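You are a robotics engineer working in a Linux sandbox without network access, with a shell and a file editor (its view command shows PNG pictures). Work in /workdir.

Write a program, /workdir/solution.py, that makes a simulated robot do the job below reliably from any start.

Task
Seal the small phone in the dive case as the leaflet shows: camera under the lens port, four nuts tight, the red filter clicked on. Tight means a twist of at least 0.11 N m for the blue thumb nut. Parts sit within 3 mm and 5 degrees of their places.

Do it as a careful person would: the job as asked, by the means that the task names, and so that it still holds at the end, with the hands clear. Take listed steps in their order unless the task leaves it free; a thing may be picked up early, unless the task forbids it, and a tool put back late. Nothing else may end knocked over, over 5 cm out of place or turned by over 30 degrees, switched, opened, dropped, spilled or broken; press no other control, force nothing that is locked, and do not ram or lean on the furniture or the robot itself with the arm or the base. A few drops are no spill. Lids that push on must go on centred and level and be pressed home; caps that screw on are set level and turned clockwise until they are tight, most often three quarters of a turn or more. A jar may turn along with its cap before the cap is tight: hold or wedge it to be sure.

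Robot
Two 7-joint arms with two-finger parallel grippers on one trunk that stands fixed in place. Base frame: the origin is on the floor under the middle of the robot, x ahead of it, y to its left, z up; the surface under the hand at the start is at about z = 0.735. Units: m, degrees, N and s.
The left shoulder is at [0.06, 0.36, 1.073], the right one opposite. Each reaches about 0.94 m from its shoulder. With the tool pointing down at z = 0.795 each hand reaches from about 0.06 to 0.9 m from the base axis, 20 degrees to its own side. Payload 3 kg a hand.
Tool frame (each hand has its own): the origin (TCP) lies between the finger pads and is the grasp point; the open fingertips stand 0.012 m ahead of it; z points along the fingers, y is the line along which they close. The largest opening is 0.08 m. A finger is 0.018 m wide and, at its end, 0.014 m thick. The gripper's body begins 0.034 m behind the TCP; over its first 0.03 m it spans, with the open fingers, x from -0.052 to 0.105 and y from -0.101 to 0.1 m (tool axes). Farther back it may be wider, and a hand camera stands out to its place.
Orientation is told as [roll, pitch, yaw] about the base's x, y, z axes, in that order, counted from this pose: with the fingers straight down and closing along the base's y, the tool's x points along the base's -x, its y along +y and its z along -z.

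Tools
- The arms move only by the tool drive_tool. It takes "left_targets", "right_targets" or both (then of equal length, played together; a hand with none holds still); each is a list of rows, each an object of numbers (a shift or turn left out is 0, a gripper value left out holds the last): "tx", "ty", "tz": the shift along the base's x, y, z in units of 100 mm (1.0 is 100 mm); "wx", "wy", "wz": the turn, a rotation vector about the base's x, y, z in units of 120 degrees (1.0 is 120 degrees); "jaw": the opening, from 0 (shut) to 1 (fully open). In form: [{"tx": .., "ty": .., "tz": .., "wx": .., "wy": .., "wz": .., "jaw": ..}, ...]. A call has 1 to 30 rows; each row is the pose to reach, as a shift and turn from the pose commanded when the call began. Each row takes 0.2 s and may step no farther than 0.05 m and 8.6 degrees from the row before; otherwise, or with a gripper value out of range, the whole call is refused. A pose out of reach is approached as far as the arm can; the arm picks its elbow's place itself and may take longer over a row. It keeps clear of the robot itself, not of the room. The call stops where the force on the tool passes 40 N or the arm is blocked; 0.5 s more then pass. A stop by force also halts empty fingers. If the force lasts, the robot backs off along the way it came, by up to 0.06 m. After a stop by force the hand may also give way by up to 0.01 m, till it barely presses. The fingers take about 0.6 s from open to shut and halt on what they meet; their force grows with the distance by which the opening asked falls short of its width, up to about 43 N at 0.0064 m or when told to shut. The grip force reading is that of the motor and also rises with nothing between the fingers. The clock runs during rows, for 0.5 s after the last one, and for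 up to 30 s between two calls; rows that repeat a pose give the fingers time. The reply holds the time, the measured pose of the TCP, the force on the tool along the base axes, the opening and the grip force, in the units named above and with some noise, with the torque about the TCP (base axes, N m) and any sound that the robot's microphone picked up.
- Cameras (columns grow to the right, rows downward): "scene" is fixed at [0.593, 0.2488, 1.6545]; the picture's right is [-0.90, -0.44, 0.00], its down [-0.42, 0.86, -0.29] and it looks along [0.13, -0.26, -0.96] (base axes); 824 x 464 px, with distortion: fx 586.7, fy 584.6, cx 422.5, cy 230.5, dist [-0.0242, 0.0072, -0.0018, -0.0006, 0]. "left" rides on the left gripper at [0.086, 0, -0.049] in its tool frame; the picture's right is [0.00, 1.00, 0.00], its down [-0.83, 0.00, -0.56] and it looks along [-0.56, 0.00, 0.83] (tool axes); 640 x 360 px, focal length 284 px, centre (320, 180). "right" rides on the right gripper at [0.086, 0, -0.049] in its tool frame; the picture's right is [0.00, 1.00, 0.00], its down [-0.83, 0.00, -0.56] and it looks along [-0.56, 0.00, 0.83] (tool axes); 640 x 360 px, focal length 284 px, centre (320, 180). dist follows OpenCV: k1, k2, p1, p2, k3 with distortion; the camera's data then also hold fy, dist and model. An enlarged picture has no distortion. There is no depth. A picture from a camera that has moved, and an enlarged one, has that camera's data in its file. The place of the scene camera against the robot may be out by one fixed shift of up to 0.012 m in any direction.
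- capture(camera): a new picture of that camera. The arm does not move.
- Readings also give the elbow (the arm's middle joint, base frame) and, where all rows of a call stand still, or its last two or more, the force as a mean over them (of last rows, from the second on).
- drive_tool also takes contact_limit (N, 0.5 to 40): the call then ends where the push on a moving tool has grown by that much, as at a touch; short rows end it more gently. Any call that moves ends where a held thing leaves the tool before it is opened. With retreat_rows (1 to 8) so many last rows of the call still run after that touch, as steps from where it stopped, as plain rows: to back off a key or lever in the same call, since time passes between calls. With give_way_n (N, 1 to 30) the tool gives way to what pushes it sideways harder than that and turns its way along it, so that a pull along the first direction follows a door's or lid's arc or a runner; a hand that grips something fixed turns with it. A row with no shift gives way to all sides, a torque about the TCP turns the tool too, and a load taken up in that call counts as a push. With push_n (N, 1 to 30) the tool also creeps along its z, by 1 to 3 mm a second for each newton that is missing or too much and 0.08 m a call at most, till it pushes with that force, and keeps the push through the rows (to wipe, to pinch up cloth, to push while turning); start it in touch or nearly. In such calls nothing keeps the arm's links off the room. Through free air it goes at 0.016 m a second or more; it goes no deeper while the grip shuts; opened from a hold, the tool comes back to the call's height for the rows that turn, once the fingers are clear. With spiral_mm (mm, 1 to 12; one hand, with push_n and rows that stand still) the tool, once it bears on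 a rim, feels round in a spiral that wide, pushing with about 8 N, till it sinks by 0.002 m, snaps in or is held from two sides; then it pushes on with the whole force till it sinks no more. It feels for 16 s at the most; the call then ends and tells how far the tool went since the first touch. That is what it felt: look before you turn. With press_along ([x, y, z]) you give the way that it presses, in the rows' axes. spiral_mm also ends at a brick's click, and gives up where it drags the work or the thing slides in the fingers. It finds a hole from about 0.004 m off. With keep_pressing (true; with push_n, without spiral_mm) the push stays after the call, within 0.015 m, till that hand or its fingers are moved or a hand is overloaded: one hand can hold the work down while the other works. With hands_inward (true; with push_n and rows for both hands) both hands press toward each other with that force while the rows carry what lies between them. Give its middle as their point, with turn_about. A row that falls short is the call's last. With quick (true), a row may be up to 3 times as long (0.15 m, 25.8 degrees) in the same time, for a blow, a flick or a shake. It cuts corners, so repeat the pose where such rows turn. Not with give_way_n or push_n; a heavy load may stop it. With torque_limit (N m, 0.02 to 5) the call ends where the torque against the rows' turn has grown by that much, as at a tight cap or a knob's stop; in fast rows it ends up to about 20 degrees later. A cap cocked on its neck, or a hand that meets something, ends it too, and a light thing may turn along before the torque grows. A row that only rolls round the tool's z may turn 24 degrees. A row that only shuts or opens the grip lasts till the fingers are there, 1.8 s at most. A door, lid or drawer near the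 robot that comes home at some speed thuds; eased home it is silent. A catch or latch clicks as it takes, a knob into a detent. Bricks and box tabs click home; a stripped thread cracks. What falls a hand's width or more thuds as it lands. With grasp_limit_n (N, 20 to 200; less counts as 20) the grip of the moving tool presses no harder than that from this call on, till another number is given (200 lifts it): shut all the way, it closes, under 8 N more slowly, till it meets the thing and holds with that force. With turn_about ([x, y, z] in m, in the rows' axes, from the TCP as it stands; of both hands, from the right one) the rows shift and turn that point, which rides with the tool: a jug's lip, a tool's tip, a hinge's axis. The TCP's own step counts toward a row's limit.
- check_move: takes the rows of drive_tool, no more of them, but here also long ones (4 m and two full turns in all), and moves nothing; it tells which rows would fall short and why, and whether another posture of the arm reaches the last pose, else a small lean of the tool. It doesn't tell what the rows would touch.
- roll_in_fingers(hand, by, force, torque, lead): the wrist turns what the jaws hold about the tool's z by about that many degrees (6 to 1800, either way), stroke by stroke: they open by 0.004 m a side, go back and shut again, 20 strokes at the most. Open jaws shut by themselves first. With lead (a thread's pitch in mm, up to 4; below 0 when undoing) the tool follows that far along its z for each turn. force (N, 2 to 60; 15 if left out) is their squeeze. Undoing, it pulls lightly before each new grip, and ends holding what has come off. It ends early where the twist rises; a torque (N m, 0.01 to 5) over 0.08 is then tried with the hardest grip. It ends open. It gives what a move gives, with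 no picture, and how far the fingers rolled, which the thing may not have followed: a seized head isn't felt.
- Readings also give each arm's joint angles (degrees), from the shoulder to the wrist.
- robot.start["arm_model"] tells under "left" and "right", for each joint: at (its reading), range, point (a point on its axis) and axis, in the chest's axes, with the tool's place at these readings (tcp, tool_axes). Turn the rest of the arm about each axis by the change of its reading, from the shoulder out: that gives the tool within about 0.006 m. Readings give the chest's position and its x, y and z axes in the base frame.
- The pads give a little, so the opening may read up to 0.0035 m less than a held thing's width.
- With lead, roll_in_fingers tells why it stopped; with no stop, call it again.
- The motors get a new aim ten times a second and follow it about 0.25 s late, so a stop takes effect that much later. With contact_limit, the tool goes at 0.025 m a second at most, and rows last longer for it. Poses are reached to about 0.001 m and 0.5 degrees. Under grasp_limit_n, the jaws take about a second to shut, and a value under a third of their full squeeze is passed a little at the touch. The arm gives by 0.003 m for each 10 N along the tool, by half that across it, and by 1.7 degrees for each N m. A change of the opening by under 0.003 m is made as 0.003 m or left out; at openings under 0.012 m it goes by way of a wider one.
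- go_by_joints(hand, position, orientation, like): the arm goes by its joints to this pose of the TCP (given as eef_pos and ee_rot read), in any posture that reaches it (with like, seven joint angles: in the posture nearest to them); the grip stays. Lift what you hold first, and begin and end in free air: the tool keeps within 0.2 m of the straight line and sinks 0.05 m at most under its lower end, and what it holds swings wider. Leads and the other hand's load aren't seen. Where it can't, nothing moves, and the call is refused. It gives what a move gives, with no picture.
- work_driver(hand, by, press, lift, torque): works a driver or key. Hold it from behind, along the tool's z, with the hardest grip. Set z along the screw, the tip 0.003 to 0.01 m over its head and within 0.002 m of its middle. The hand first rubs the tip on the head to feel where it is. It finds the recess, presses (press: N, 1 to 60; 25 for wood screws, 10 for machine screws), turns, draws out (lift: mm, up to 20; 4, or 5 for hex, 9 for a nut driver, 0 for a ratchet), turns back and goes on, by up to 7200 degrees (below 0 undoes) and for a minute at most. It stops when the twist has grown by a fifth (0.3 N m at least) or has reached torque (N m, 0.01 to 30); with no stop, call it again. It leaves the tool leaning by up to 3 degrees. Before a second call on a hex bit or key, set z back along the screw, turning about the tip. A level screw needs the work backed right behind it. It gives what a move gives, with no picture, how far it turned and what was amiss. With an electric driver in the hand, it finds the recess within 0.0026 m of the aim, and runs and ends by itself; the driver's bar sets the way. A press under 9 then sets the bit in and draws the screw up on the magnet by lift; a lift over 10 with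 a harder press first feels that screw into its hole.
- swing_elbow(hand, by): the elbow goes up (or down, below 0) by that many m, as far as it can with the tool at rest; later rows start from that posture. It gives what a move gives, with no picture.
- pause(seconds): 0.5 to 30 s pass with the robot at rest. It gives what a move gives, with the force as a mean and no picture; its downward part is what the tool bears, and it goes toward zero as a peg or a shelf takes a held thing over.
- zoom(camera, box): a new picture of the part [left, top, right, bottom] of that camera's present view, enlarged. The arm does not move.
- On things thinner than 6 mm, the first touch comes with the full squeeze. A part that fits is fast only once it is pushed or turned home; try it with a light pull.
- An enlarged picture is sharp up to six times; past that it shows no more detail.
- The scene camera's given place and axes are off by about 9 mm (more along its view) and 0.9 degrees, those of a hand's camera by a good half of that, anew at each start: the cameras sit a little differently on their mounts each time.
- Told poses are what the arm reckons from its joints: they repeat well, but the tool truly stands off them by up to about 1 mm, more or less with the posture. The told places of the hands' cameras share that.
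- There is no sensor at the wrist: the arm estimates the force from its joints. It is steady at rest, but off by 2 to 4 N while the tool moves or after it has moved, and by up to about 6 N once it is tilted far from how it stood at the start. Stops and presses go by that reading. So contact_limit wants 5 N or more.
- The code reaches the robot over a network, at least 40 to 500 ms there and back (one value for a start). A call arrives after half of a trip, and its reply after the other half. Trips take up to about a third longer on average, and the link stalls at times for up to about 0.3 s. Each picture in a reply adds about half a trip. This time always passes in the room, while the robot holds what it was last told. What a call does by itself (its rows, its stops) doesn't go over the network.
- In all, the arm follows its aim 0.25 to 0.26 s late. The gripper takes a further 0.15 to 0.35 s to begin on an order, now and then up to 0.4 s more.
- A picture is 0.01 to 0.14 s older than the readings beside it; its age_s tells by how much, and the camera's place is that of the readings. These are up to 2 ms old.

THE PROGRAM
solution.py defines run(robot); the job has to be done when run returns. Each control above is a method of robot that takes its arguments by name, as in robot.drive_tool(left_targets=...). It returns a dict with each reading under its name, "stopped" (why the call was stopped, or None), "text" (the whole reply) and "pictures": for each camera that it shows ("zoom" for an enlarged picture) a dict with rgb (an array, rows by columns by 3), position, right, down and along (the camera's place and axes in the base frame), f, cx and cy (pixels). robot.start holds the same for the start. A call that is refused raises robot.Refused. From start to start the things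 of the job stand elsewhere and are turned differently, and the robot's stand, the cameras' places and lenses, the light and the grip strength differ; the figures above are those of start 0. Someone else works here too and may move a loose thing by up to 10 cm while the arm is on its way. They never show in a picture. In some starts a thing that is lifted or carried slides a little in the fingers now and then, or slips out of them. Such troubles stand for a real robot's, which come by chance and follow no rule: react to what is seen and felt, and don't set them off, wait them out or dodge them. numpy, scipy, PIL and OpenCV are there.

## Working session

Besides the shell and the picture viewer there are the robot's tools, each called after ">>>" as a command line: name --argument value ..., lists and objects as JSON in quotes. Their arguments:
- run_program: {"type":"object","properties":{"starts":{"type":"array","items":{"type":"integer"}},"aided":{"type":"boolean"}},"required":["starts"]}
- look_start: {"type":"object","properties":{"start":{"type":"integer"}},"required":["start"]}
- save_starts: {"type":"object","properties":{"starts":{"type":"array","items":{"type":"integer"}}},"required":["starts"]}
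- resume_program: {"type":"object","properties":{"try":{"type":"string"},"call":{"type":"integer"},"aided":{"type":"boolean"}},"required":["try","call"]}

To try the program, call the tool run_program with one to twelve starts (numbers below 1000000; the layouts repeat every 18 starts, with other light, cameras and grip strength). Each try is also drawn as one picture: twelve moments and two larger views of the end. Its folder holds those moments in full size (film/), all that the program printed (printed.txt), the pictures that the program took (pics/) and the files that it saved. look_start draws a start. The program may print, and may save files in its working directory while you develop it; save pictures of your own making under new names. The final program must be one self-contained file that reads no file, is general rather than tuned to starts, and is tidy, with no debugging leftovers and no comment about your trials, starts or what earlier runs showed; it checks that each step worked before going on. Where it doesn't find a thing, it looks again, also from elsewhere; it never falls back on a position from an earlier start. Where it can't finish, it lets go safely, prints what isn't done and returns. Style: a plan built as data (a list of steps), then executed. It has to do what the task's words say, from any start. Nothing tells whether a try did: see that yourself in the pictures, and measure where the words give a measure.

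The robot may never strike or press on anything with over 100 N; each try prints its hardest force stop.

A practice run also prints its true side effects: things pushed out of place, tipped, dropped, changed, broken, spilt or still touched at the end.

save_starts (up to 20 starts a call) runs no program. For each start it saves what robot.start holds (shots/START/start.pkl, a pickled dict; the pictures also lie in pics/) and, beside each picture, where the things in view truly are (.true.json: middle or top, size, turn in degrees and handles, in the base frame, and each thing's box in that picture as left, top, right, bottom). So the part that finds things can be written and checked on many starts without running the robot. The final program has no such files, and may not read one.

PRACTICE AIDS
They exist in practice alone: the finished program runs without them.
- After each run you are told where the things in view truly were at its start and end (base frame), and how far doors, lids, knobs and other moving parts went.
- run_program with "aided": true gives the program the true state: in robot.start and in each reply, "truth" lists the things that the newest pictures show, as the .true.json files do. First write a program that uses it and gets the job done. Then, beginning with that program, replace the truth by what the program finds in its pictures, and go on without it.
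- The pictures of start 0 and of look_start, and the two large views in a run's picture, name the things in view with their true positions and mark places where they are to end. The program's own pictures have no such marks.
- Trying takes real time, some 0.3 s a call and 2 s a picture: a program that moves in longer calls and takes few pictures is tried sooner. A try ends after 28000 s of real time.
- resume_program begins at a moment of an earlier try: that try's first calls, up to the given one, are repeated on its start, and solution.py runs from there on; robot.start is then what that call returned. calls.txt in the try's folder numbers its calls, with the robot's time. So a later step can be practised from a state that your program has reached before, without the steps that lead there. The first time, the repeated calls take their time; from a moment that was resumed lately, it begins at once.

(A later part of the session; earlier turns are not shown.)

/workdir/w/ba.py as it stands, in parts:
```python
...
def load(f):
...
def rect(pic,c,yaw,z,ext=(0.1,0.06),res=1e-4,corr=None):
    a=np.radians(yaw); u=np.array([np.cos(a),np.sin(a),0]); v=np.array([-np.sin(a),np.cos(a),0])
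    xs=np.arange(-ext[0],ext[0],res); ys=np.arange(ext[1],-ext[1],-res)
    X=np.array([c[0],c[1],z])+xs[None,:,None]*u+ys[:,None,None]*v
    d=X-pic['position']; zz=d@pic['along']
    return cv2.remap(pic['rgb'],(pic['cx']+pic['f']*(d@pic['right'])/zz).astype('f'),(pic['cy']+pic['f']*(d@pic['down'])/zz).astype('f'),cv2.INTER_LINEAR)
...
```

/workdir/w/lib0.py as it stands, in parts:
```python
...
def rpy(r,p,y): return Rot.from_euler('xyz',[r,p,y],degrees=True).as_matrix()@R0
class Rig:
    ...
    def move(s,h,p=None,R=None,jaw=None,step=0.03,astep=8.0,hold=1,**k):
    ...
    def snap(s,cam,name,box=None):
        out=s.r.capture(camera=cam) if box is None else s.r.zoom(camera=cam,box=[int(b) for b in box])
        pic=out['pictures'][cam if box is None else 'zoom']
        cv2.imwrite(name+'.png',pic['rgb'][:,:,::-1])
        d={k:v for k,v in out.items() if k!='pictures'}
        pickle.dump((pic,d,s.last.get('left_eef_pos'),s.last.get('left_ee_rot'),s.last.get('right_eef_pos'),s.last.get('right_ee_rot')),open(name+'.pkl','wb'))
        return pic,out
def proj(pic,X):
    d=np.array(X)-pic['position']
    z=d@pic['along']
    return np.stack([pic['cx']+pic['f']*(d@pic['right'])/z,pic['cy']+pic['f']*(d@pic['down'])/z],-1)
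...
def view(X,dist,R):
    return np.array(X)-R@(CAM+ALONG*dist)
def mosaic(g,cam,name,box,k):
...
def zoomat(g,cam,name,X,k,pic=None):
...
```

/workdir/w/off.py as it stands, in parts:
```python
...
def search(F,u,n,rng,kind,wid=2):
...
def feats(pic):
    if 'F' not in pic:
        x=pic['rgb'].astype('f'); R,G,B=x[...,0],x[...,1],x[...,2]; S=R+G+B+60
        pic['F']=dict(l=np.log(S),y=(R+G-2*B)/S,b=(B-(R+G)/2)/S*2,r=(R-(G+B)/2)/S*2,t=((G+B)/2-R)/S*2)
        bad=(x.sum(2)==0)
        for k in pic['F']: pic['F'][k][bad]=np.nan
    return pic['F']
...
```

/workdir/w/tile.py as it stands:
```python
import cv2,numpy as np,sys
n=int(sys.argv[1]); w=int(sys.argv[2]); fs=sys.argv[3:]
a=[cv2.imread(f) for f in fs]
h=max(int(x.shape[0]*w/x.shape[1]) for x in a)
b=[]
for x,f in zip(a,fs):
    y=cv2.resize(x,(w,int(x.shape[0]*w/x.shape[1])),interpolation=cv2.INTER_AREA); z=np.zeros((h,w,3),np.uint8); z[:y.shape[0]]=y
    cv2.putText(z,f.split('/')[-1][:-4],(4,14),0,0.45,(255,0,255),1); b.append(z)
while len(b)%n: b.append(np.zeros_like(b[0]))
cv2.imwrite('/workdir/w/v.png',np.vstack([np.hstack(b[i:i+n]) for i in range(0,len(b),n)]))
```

```bash
cd /workdir; cat $(ls -d runs/* | tail -1)/printed.txt
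```

```text
{'stopped': None, 'text': 'left hand would fall short: row 2 (row 2: the arm is stretched; short by 0.008 m and 0.0 degrees; another posture of the arm reaches the last pose)', 'left hand would fall short': 'row 2 (row 2: the arm is stretched; short by 0.008 m and 0.0 degrees; another posture of the arm reaches the last pose)', 'pictures': {}}
{'stopped': None, 'text': 'every row is in reach', 'every row is in reach': '', 'pictures': {}}
a 6.8 [0.4198, 0.0496, 0.8298] [0.0, 0.2, -90.0] F [2.0, -2.5, 0.9] M [-0.02, 0.07, 0.04] gap 0.08 0.1  
fix 7.8 [0.4208, 0.0502, 0.8302] [0.3, -0.3, -89.9] F [1.8, -2.2, 1.1] M [-0.15, 0.12, 0.01] gap 0.08 0.1  
fix 8.8 [0.4194, 0.0507, 0.8299] [-0.4, 0.0, -89.9] F [1.4, -1.2, 1.0] M [-0.22, 0.11, 0.13] gap 0.08 0.0  
fix 9.9 [0.4197, 0.0497, 0.8302] [0.1, 0.2, -90.4] F [1.2, -1.1, 1.0] M [-0.27, -0.01, 0.24] gap 0.08 0.1  
down 10.9 [0.4203, 0.0497, 0.8258] [0.0, 0.2, -89.9] F [0.5, -2.4, 0.9] M [-0.08, -0.12, 0.45] gap 0.08 0.0  
down 11.9 [0.4203, 0.0502, 0.8218] [0.2, -0.3, -89.9] F [0.3, -0.9, 0.9] M [-0.15, -0.02, 0.33] gap 0.08 0.0  
down 12.9 [0.4202, 0.0503, 0.818] [-0.3, -0.1, -89.9] F [-0.2, -0.9, 1.1] M [-0.23, -0.19, 0.3] gap 0.08 0.1  
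down 14.0 [0.4192, 0.0495, 0.8143] [0.3, 0.1, -89.9] F [-0.3, -2.4, 1.1] M [-0.09, -0.15, 0.17] gap 0.08 0.1  
down 15.1 [0.4205, 0.0501, 0.8106] [-0.2, -0.1, -89.9] F [-1.0, -2.9, 1.5] M [-0.14, -0.24, 0.22] gap 0.08 0.1  
down 16.1 [0.42, 0.0501, 0.8048] [-0.3, -0.1, -90.4] F [-0.4, -2.6, 1.4] M [-0.08, -0.08, 0.09] gap 0.08 0.2  
a 17.3 [0.4197, 0.05, 0.8307] [0.2, 0.1, -89.9] F [-0.1, -1.0, 1.7] M [-0.28, -0.29, 0.04] gap 0.08 0.1  
rel 18.3 [0.4197, 0.0498, 0.826] [0.2, 0.1, -89.9] F [-0.6, -2.1, 0.6] M [-0.19, -0.21, 0.04] gap 0.08 0.0  
rel 19.4 [0.4199, 0.0501, 0.8227] [0.2, 0.1, -89.9] F [-0.6, -2.3, 0.0] M [-0.09, -0.24, 0.06] gap 0.08 0.0  
rel 20.5 [0.4197, 0.0502, 0.8181] [0.2, 0.1, -89.9] F [-0.4, -2.5, 0.0] M [0.02, -0.11, 0.21] gap 0.08 0.1  
rel 21.5 [0.42, 0.0499, 0.8146] [0.2, 0.1, -89.9] F [-1.0, -3.9, -0.2] M [0.15, -0.18, 0.14] gap 0.08 0.0  
rel 22.5 [0.4199, 0.05, 0.8101] [0.2, 0.1, -89.9] F [-1.2, -4.1, -0.5] M [0.35, -0.28, 0.1] gap 0.08 0.0  
rel 23.6 [0.4198, 0.0501, 0.806] [0.2, 0.1, -89.9] F [-0.5, -3.8, 0.1] M [0.21, -0.13, 0.16] gap 0.08 0.0  
relx 24.6 [0.4198, 0.0501, 0.8063] [0.2, 0.1, -89.9] F [-0.5, -3.9, 0.1] M [0.22, -0.13, 0.17] gap 0.08 0.1  
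relx 25.6 [0.4198, 0.0501, 0.8062] [0.2, 0.1, -89.9] F [-0.5, -3.8, 0.0] M [0.21, -0.13, 0.17] gap 0.08 0.0  
relx 26.7 [0.4208, 0.0506, 0.8062] [0.2, 0.1, -89.9] F [-0.4, -3.7, 0.1] M [0.23, -0.09, 0.19] gap 0.08 0.1  
relx 27.7 [0.4207, 0.0506, 0.8062] [0.2, 0.1, -89.9] F [-0.4, -3.7, 0.1] M [0.23, -0.09, 0.19] gap 0.08 0.1  
relx 28.8 [0.4212, 0.0497, 0.806] [0.2, 0.1, -89.9] F [-0.4, -4.1, 0.3] M [0.19, -0.16, 0.18] gap 0.08 0.1  
relx 29.8 [0.4212, 0.0498, 0.8061] [0.2, 0.1, -89.9] F [-0.5, -4.0, 0.3] M [0.18, -0.17, 0.16] gap 0.08 0.1  
rely 30.8 [0.4222, 0.0504, 0.8064] [0.2, 0.1, -89.9] F [-0.5, -3.9, -0.3] M [0.21, -0.12, 0.22] gap 0.08 0.1  
rely 31.8 [0.4222, 0.0504, 0.8064] [0.2, 0.1, -89.9] F [-0.5, -4.0, -0.2] M [0.22, -0.12, 0.22] gap 0.08 0.1  
rely 32.9 [0.4216, 0.0515, 0.8063] [0.2, 0.1, -89.9] F [-0.9, -3.8, -0.6] M [0.11, -0.2, 0.23] gap 0.08 0.1  
rely 33.9 [0.4217, 0.0511, 0.8062] [0.2, 0.1, -89.9] F [-0.9, -4.0, -0.6] M [0.14, -0.21, 0.27] gap 0.08 0.1  
rely 34.9 [0.4217, 0.0511, 0.8063] [0.2, 0.1, -89.9] F [-0.9, -4.0, -0.6] M [0.13, -0.22, 0.25] gap 0.08 0.1  
rely 35.9 [0.4211, 0.052, 0.8063] [0.2, 0.1, -89.9] F [-0.7, -4.2, -0.3] M [0.12, -0.21, 0.16] gap 0.08 0.0  
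rel-y 36.9 [0.4212, 0.0519, 0.8062] [0.2, 0.1, -89.9] F [-0.7, -4.3, -0.4] M [0.13, -0.22, 0.17] gap 0.08 0.3  
rel-y 37.9 [0.4215, 0.0513, 0.8062] [0.2, 0.1, -89.9] F [-0.7, -4.2, -0.4] M [0.04, -0.25, 0.12] gap 0.08 0.1  
rel-y 38.9 [0.4216, 0.0514, 0.8063] [0.2, 0.1, -89.9] F [-0.8, -4.2, -0.5] M [0.04, -0.24, 0.12] gap 0.08 0.0  
rel-y 39.9 [0.4216, 0.0514, 0.8062] [0.2, 0.1, -89.9] F [-0.9, -4.2, -0.4] M [0.04, -0.26, 0.12] gap 0.08 0.0  
rel-y 40.9 [0.422, 0.0502, 0.8063] [0.2, 0.1, -89.9] F [-0.5, -3.5, -1.2] M [0.03, -0.21, 0.12] gap 0.08 0.0  
rel-y 42.0 [0.422, 0.0502, 0.8063] [0.2, 0.1, -89.9] F [-0.5, -3.5, -1.2] M [0.03, -0.2, 0.12] gap 0.08 0.2  
time_s: 42.0
left_eef_pos: [0.422, 0.0502, 0.8063]
left_ee_rot: [0.2, 0.1, -89.9]
left_ft_force: [-0.5, -3.5, -1.2]
left_moment: [0.03, -0.2, 0.12]
left_finger_gap: 0.08
left_grip_force: 0.2
left_joint angles: [22.2, 19.6, 16.0, 140.9, -15.8, 20.7, -37.8]
left_elbow: [0.2191, 0.271, 1.344]
right_eef_pos: [0.4501, -0.4497, 1.05]
right_ee_rot: [0.3, 0.0, -0.3]
right_ft_force: [-1.0, 1.2, 1.4]
right_moment: [-0.2, -0.12, -0.02]
right_finger_gap: 0.08
right_grip_force: 0.1
right_joint angles: [-1.2, -24.9, -11.4, 147.0, -5.3, 57.5, -8.4]
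right_elbow: [-0.0001, -0.3751, 1.3941]
left joints allow a turn about the tool's z of: [200.0, -210.0]
chest position: [0.0001, 0.0001, 1.0731]
chest axes: [[1.0, 0.0, 0.0], [0.0, 1.0, 0.0], [0.0, 0.0, 1.0]]
```

```bash
cd /workdir; cat w/lib0.py > solution.py; cat >> solution.py <<'E'
def run(robot):
    g=Rig(robot)
    T={t['name']:t for t in robot.start['truth']}
    def shots(h,X,name,ext,views):
        for i,(p,y,d) in enumerate(views):
            R=rpy(0,p,y)
            out=g.move(h,view(X,d,R),R)
            pic,_=g.snap(h,'tmp')
            c=np.array([[X[0]+a,X[1]+b,z] for a in (-ext[0],ext[0]) for b in (-ext[1],ext[1]) for z in (.741,.761)])
            u=proj(pic,c)
            mosaic(g,h,name+'%d'%i,[max(0,u[:,0].min()),max(0,u[:,1].min()),min(640,u[:,0].max()),min(360,u[:,1].max())],3)
    shots('right',T['clear housing lid']['centre'],'lid',(0.06,0.092),[(15,0,0.17),(-20,0,0.17),(-15,60,0.17),(10,90,0.2),(10,170,0.2)])
    g.move('right',[0.4,-0.36,1.05],rpy(0,0,90))
    shots('left',T['small teal phone']['centre'],'phone',(0.036,0.066),[(20,0,0.16),(-20,0,0.16),(0,-90,0.16),(10,-170,0.16)])
    X=[0.774,0.276,0.743]
    for i,(p,y) in enumerate([(-15,0),(-15,-80),(-15,80),(0,0)]):
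        R=rpy(0,p,y)
        g.move('left',view(X,0.2,R)+[0,0,0.05],R)
        g.move('left',view(X,0.18,R),R)
        zoomat(g,'left','nut%d'%i,X,6)
E
```

```text
(no output)
```

>>> run_program --starts '[12]' --aided true

```text
start 12: the program ran to its end; ended at 87 s after 69 calls; force stops 0; side effects: none; picture: runs/008_start12/film.png
truly, at the start (base frame, m): dive housing middle [0.553, 0.008, 0.756], turned 55.0 degrees; small teal phone middle [0.544, 0.222, 0.745], turned -174.0 degrees; clear housing lid middle [0.63, -0.189, 0.75], turned -173.0 degrees; blue thumb nut middle [0.705, 0.013, 0.746], turned 20.0 degrees; blue thumb nut middle [0.642, 0.201, 0.746], turned -121.0 degrees; blue thumb nut middle [0.774, 0.276, 0.743], turned -4.0 degrees; blue thumb nut middle [0.778, 0.031, 0.74], turned 172.0 degrees; red lens filter middle [0.67, 0.258, 0.747], turned -15.0 degrees; dive case board middle [0.629, 0.01, 0.738], turned -93.0 degrees
truly, at the end (base frame, m): dive housing middle [0.553, 0.008, 0.756], turned 55.0 degrees; small teal phone middle [0.544, 0.222, 0.745], turned -174.0 degrees; clear housing lid middle [0.63, -0.189, 0.75], turned -173.0 degrees; blue thumb nut middle [0.705, 0.013, 0.746], turned 20.0 degrees; blue thumb nut middle [0.642, 0.201, 0.746], turned -121.0 degrees; blue thumb nut middle [0.774, 0.276, 0.743], turned -4.0 degrees; blue thumb nut middle [0.778, 0.031, 0.74], turned 172.0 degrees; red lens filter middle [0.67, 0.258, 0.747], turned -15.0 degrees; dive case leaflet middle [0.948, 0.06, 0.868], turned -85.0 degrees; dive case board middle [0.629, 0.01, 0.738], turned -93.0 degrees
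lid0 [(851.7, 552.3, 327.6, [0.3304, -0.0036, -0.9439]), (851.4, -87.6, 327.6, [0.3304, -0.0036, -0.9439]), (851.7, 552.3, -32.4, [0.3304, -0.0036, -0.9439])]
lid1 [(851.4, 675.4, 280.2, [0.8108, -0.0002, -0.5853]), (851.7, 35.4, 280.2, [0.8108, -0.0002, -0.5853]), (851.7, -320.0, 280.2, [0.8108, -0.0002, -0.5853])]
lid2 [(851.4, 657.1, 539.8, [0.3857, 0.6533, -0.6514]), (851.7, 17.1, 540.0, [0.3857, 0.6533, -0.6514]), (851.4, 657.1, 180.0, [0.3857, 0.6534, -0.6514])]
lid3 [(851.7, 332.1, 434.4, [-0.0023, 0.4072, -0.9133]), (851.7, -307.8, 434.4, [-0.0023, 0.4072, -0.9133]), (851.7, 332.1, 74.4, [-0.0023, 0.4072, -0.9133])]
lid4 [(851.7, 510.1, 344.4, [-0.4019, 0.0671, -0.9132]), (851.4, -129.9, 344.3, [-0.402, 0.0671, -0.9132]), (851.7, 510.1, -15.6, [-0.4019, 0.0671, -0.9132])]
phone0 [(851.7, 413.1, 198.3, [0.2428, -0.0023, -0.9701]), (851.7, -226.8, 198.3, [0.2428, -0.0023, -0.9701]), (851.7, 413.1, -161.7, [0.2427, -0.0023, -0.9701])]
phone1 [(851.7, 460.2, 154.8, [0.8135, -0.0018, -0.5816]), (851.4, -179.6, 154.8, [0.8135, -0.0018, -0.5816])]
phone2 [(851.4, 290.0, 378.8, [0.0027, -0.5629, -0.8266]), (851.4, 290.0, 19.0, [0.0028, -0.5628, -0.8266])]
phone3 [(851.4, 395.6, 267.3, [-0.4033, -0.0707, -0.9124]), (851.7, -244.4, 267.3, [-0.4033, -0.0708, -0.9124]), (851.4, 395.6, -92.6, [-0.4033, -0.0707, -0.9124])]
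```

```bash
cd /workdir; cd $(ls -d runs/* | tail -1); pwd; python3 /workdir/w/tile.py 2 640 nut?.png phone0.png lid1.png
```

```text
/workdir/runs/008_start12
```

View /workdir/w/v.png

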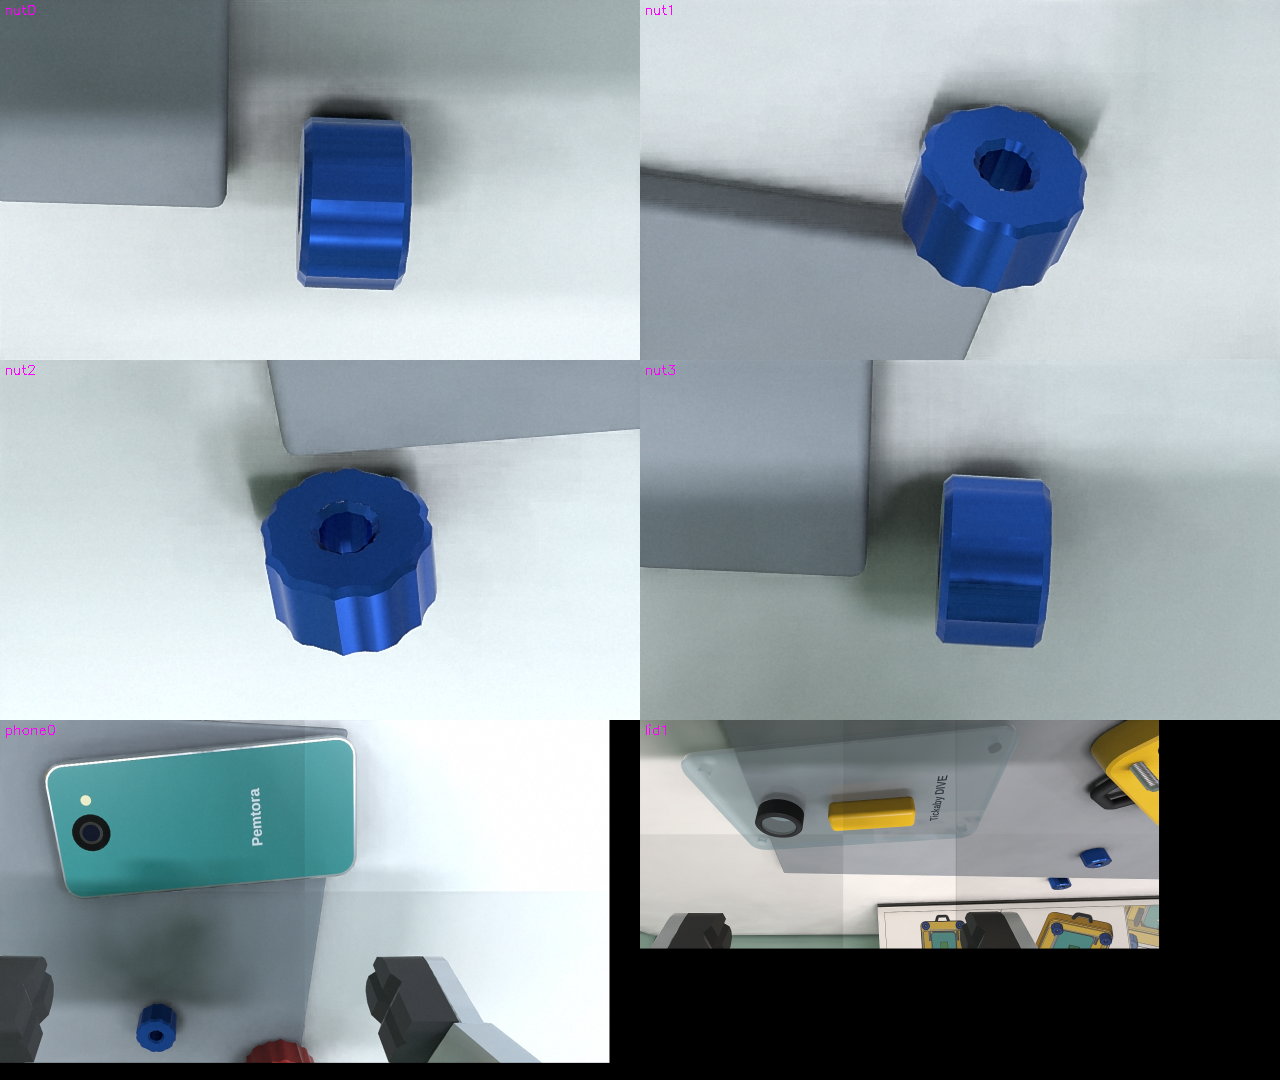

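```bash
cd /workdir/w; cat > r2.py <<'E'
from ba import *
out=[]
for f,c,yaw,z in (('lid4',[0.63,-0.189],-83,0.745),('phone3',[0.544,0.222],-84,0.750)):
    p=load(f'../runs/008_start12/{f}.pkl')
    im=np.ascontiguousarray(rect(p,c,yaw,z,ext=(0.09,0.06 if f[0]=='l' else 0.04),res=1.25e-4)[:,:,::-1]); H,W=im.shape[:2]
    for i in range(0,W,80): cv2.line(im,(i,0),(i,H),(255,0,255),1); cv2.putText(im,str((i-W//2)//8),(i+2,14),0,.5,(255,0,255),1)
    for i in range(0,H,80): cv2.line(im,(0,i),(W,i),(255,0,255),1); cv2.putText(im,str((H//2-i)//8),(2,i+14),0,.5,(255,0,255),1)
    out.append(im)
cv2.imwrite('v.png',np.vstack(out))
E
python3 r2.py
```

```text
(no output)
```

View /workdir/w/v.png

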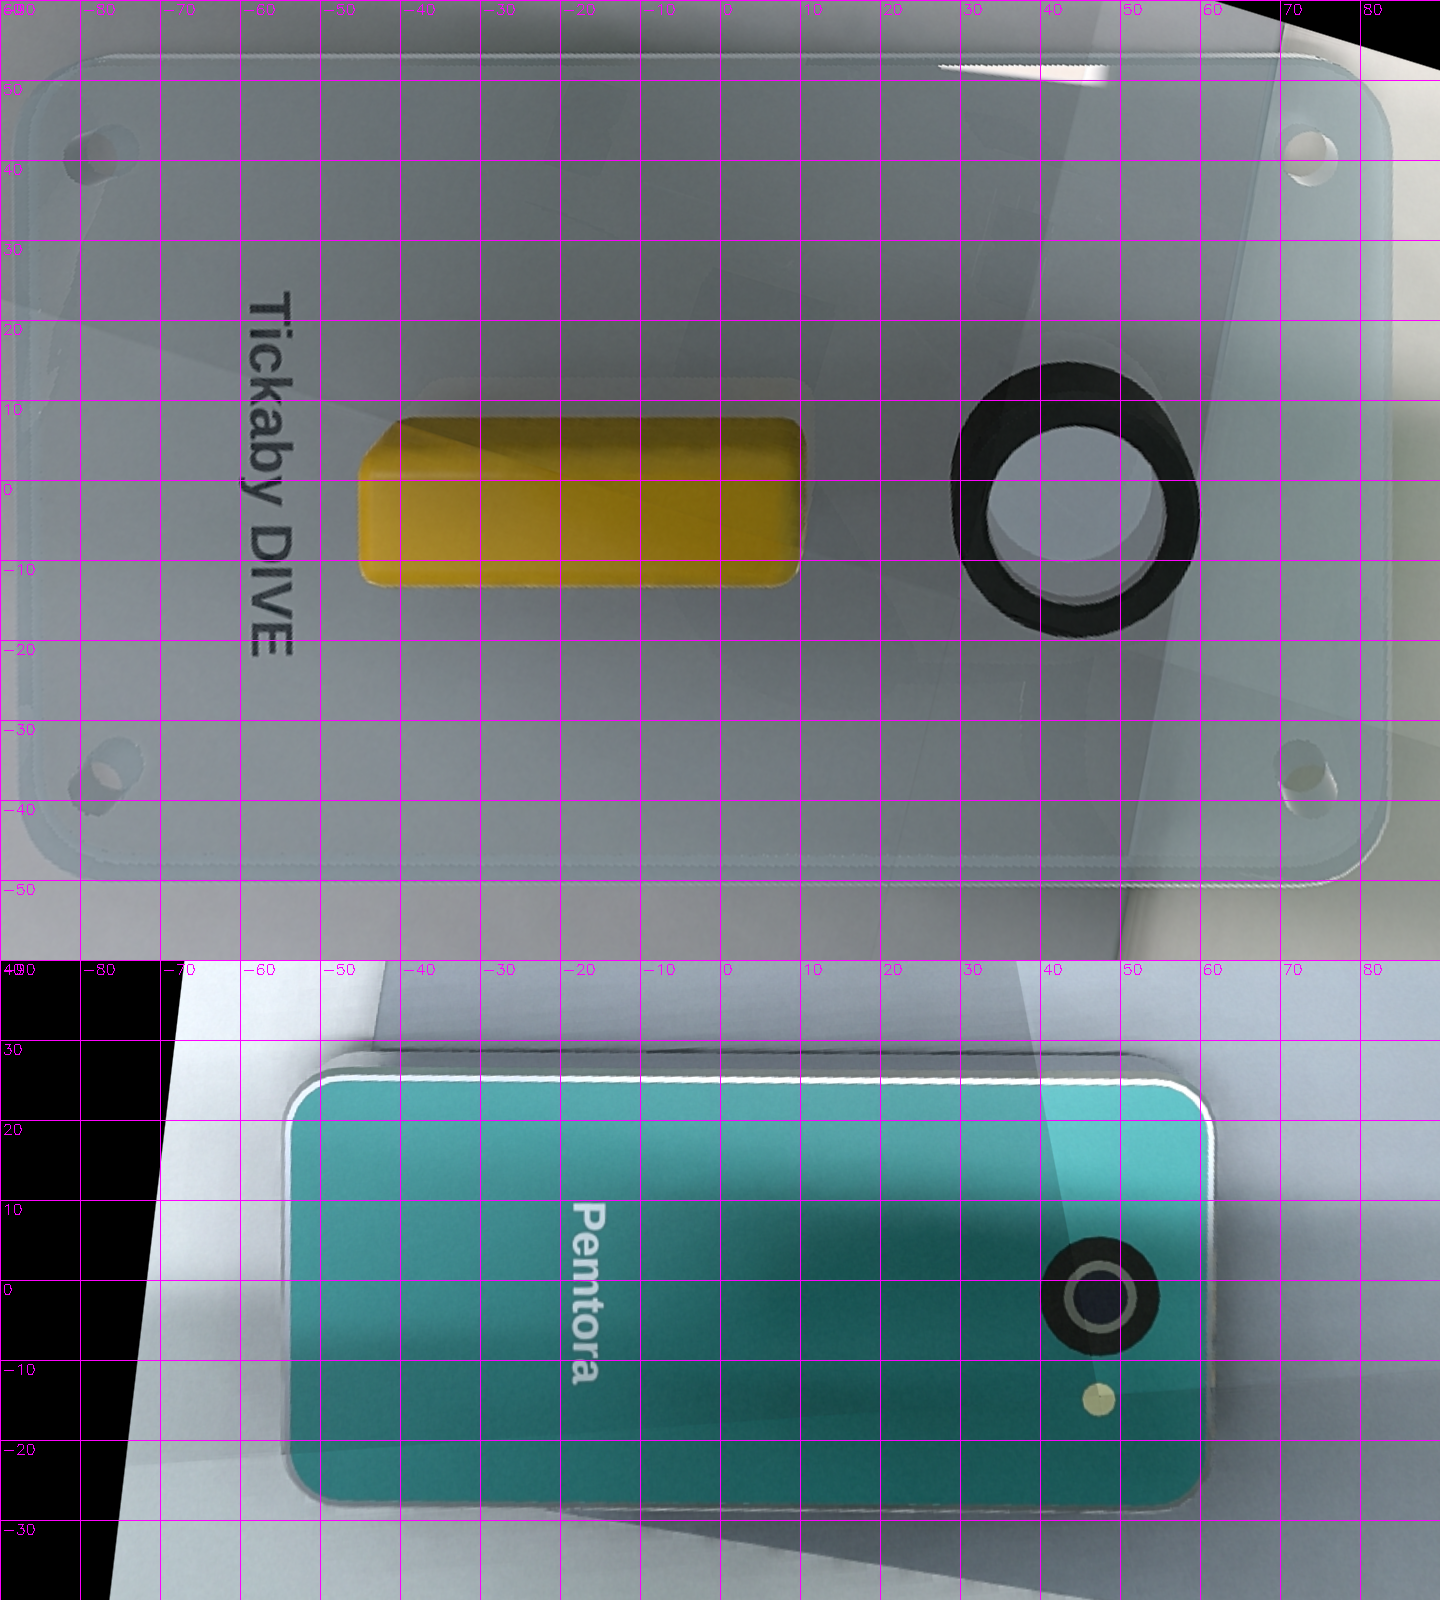

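```bash
mkdir -p /workdir/src; cd /workdir/src; cat > a_geo.py <<'E'
"""Seal a small phone in its dive case: phone, lid, four thumb nuts, red filter.

Lengths are in metres and poses are 4 x 4 matrices in the base frame. The shapes of the parts are
given in millimetres: x runs toward the camera end and z up.
"""
import itertools

import cv2
import numpy as np
from scipy.ndimage import gaussian_filter1d
from scipy.spatial.transform import Rotation

MM = 1e-3
DEG = np.pi / 180
UP = np.array([0.0, 0.0, 1.0])


# ---------------------------------------------------------------------------------- geometry

def unit(v):
    return v / max(np.linalg.norm(v), 1e-12)


def dist(a, b):
    return float(np.linalg.norm(np.subtract(a, b)))


def wrap(degrees):
    return (degrees + 180) % 360 - 180


def turn(rotvec):
    return Rotation.from_rotvec(rotvec).as_matrix()


def rotvec(R):
    return Rotation.from_matrix(R).as_rotvec()


def pose(p=(0, 0, 0), R=None):
    T = np.eye(4)
    T[:3, 3] = p
    if R is not None:
        T[:3, :3] = R
    return T


def level(p, yaw=0.0):
    return pose(p, turn(UP * yaw * DEG))


def inverse(T):
    return pose(-T[:3, :3].T @ T[:3, 3], T[:3, :3].T)


def place(T, points):
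    return np.asarray(points) @ T[:3, :3].T + T[:3, 3]


def nudged(T, x):
    """T shifted by x[:3] and turned by x[3:], both in its own axes."""
    return T @ pose(x[:3], turn(x[3:6]))


def shifted(T, shift):
    return pose(T[:3, 3] + shift, T[:3, :3])


def yaw_of(T):
    return float(np.arctan2(T[1, 0], T[0, 0]) / DEG)


def angle(a, b):
    return float(np.arccos(np.clip(unit(a) @ unit(b), -1, 1)) / DEG)


def tilt_of(T):
    return angle(T[:3, 2], UP)


def swing(a, b):
    """The smallest rotation that takes direction a to direction b."""
    return turn(unit(np.cross(a, b)) * angle(a, b) * DEG)


def solve(residuals, spread, scale, start=None, rounds=4):
    """Robust least squares. Each unknown is drawn toward 0 and may stray by about its spread."""
    x = np.zeros(len(spread)) if start is None else start.copy()
    stiffness = 1 / np.square(spread)
    for _ in range(rounds):
        r = residuals(x) / scale
        J = np.stack([(residuals(x + d) / scale - r) / 1e-6 for d in 1e-6 * np.eye(len(x))], 1)
        w = 1 / (1 + r * r)
        x -= np.linalg.solve(J.T @ (w[:, None] * J) + np.diag(stiffness),
                             J.T @ (w * r) + stiffness * x)
    return x


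E
cd /workdir/w; cat > off2.py <<'E'
import sys; sys.path.insert(0,'/workdir/src')
from a_geo import *
import pickle
from ba import load
from off import search, feats
def disc(r,z,x=0,y=0,n=48):
    t=np.arange(n)*2*np.pi/n
    return np.stack([x+r*np.cos(t),y+r*np.sin(t),np.full(n,float(z))],1)*MM
def plate(a,b,r,z,x=0):
    t=np.linspace(0,np.pi/2,7)
    return np.array([(x+s*(a-r+r*np.cos(k)),q*(b-r+r*np.sin(k)),z) for s in(1,-1) for q in(1,-1) for k in t])*MM
def eye(v,c):
    R=np.stack([v['right'],v['down'],v['along']],1); u,_,vt=np.linalg.svd(R)
    return nudged(pose(v['position'],u@vt),c)
def pj(v,E,X):
    d=(X-E[:3,3])@E[:3,:3]
    return d[:,:2]/d[:,2:]*v['f']+[v['cx'],v['cy']]
def rim(u,step=8):
    i=cv2.convexHull(u.astype('f'),returnPoints=False)[:,0]; j=np.roll(i,-1)
    L=np.linalg.norm(u[j]-u[i],axis=1); c=np.r_[0,np.cumsum(L)]
    s=np.linspace(0,c[-1],int(np.clip(c[-1]/step,12,120)),endpoint=False); k=np.searchsorted(c,s,'right')-1
    n=(u[j]-u[i])[k][:,::-1]*[1,-1]/L[k,None]; n*=np.sign(((u[i][k]-u.mean(0))*n).sum(1))[:,None]
    return i[k],j[k],((s-c[k])/L[k])[:,None],n
def fit(views,model,par,free,T,c,rngs,fitc=True,draw=None,minstr=0.05,csp=(.01,.02)):
    names=list(free); p0=dict(par); c0=c
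    def un(x):
        p=dict(p0); p.update({k:p0[k]+d*1e3 for k,d in zip(names,x[12:])}); return nudged(T,x[:6]),c0+x[6:12],p
    sp=np.r_[[.02]*3,[.2]*3,([csp[0]]*3+[csp[1]]*3) if fitc else [1e-8]*6,[.001]*len(names)]
    x=np.zeros(len(sp))
    for rng in rngs:
        Tx,cc,p=un(x); obs=[]
        for vi,v in enumerate(views):
            E=eye(v,cc)
            for gi,(V,ft,kind) in enumerate(model(p)):
                i,j,t,n=rim(pj(v,E,place(Tx,V))); u=pj(v,E,place(Tx,V[i]*(1-t)+V[j]*t))
                d,st=search(feats(v)[ft],u,n,rng,kind); ok=st>minstr
                obs.append((vi,gi,i[ok],j[ok],t[ok],(u+d[:,None]*n)[ok],n[ok]))
        def res(x):
            Tx,cc,p=un(x); m=model(p); Es=[eye(v,cc) for v in views]
            return np.concatenate([((pj(views[vi],Es[vi],place(Tx,m[gi][0][i]*(1-t)+m[gi][0][j]*t))-q)*n).sum(1) for vi,gi,i,j,t,q,n in obs])
        x=solve(res,sp,max(.7,rng/6),x,6); r=res(x)
    Tx,cc,p=un(x)
    print(len(r),np.median(abs(r)).round(3),'pose',Tx[:3,3].round(5),round(yaw_of(Tx),2),round(tilt_of(Tx),2),'cam',(cc[:3]*1e3).round(2),np.degrees(cc[3:]).round(2),{k:round(float(p[k]),2) for k in names})
    if draw:
        for vi,v in enumerate(views):
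            im=np.ascontiguousarray(v['rgb'][:,:,::-1]); E=eye(v,cc)
            for V,ft,kind in model(p):
                i,j,t,n=rim(pj(v,E,place(Tx,V)))
                for a in pj(v,E,place(Tx,V[i]*(1-t)+V[j]*t)): cv2.circle(im,tuple(np.round(a*8).astype(int)),10,(255,0,255),-1,cv2.LINE_AA,3)
            cv2.imwrite(f'{draw}{vi}.png',im)
    return Tx,cc,p
E
cat > fl.py <<'E'
from off2 import *
views=[load(f'../runs/008_start12/lid{i}.pkl') for i in range(5)]
for v in views:
    F=feats(v); F['c']=F['t']*4
par=dict(hx=-12,ha=25,hb=7,hr=2.5,ht=18,zl=4,px=45,pr=14,pt=14,pi=10,pc=.3)
def model(p):
    r=p['hr']
    H=np.vstack([plate(p['ha']-r+r*np.cos(a),p['hb']-r+r*np.cos(a),max(r*np.cos(a),.01),p['ht']-r+r*np.sin(a),p['hx']) for a in (0,.5,1,1.5)]+[plate(p['ha'],p['hb'],r,p['zl'],p['hx'])])
    out=[(H,'y',-1),(np.vstack([disc(p['pr'],p['zl'],p['px']),disc(p['pr'],p['pt'],p['px'])]),'l',1),(disc(p['pi'],p['pt'],p['px']),'l',-1)]
    if FULL: out.append((np.vstack([plate(83,50,11,0),plate(83,50,11,p['zl'])]),'c',-1))
    return out
FULL=0
T,c,p=fit(views,model,par,[],level([0.63,-0.189,0.741],-83),np.zeros(6),[40,30,20,12,8])
T,c,p=fit(views,model,par,['ha','hb','ht','pr','pt','pi','px','hr'],T,c,[12,8,5,3])
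FULL=1
T,c,p=fit(views,model,p,['ha','hb','ht','pr','pt','pi','px','hr','hx','zl'],T,c,[12,8,5,4,3,3],draw='fl',minstr=.03)
views=[load(f'../runs/008_start12/phone{i}.pkl') for i in range(4)]
par=dict(a=57.5,b=26.5,r=6.5,lx=44,lr=7.5,ly=0,lz=9)
def model(p): return [(plate(p['a'],p['b'],p['r'],9),'t',-1),(disc(p['lr'],p['lz'],p['lx'],p['ly']),'t',1)]
T,c,p=fit(views,model,par,[],level([0.544,0.222,0.741],-84),np.zeros(6),[40,30,20,12,8])
T,c,p=fit(views,model,par,list(par),T,c,[8,5,3,3],draw='fp')
E
python3 fl.py; python3 tile.py 2 1000 fl0.png fl1.png fl4.png fp0.png
```

```text
868 0.698 pose [ 0.63033 -0.18906  0.74319] -81.9 0.45 cam [ 2.98 -1.83  5.37] [-0.54  0.04 -0.91] {}
861 0.353 pose [ 0.63041 -0.18917  0.74335] -82.7 0.1 cam [ 3.56 -1.63  2.01] [-0.41 -0.09 -0.23] {'ha': 24.92, 'hb': 7.7, 'ht': 15.58, 'pr': 14.33, 'pt': 13.93, 'pi': 10.38, 'px': 45.65, 'hr': 1.22}
1253 0.409 pose [ 0.63047 -0.18972  0.74542] -82.59 0.21 cam [ 3.04 -2.38  6.42] [-0.7   0.05 -0.31] {'ha': 24.66, 'hb': 7.51, 'ht': 12.86, 'pr': 13.89, 'pt': 11.6, 'pi': 10.14, 'px': 44.03, 'hr': 0.28, 'hx': -12.03, 'zl': 0.54}
588 0.446 pose [0.5442  0.22176 0.74162] -83.93 0.36 cam [-5.23 -3.09 -1.97] [-0.58  0.68 -0.28] {}
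582 0.288 pose [0.54422 0.22171 0.74215] -84.17 0.24 cam [ -4.71  -2.98 -15.23] [-0.47  0.4  -0.09] {'a': 62.19, 'b': 28.61, 'r': 7.07, 'lx': 47.71, 'lr': 7.74, 'ly': -0.04, 'lz': 9.2}
```

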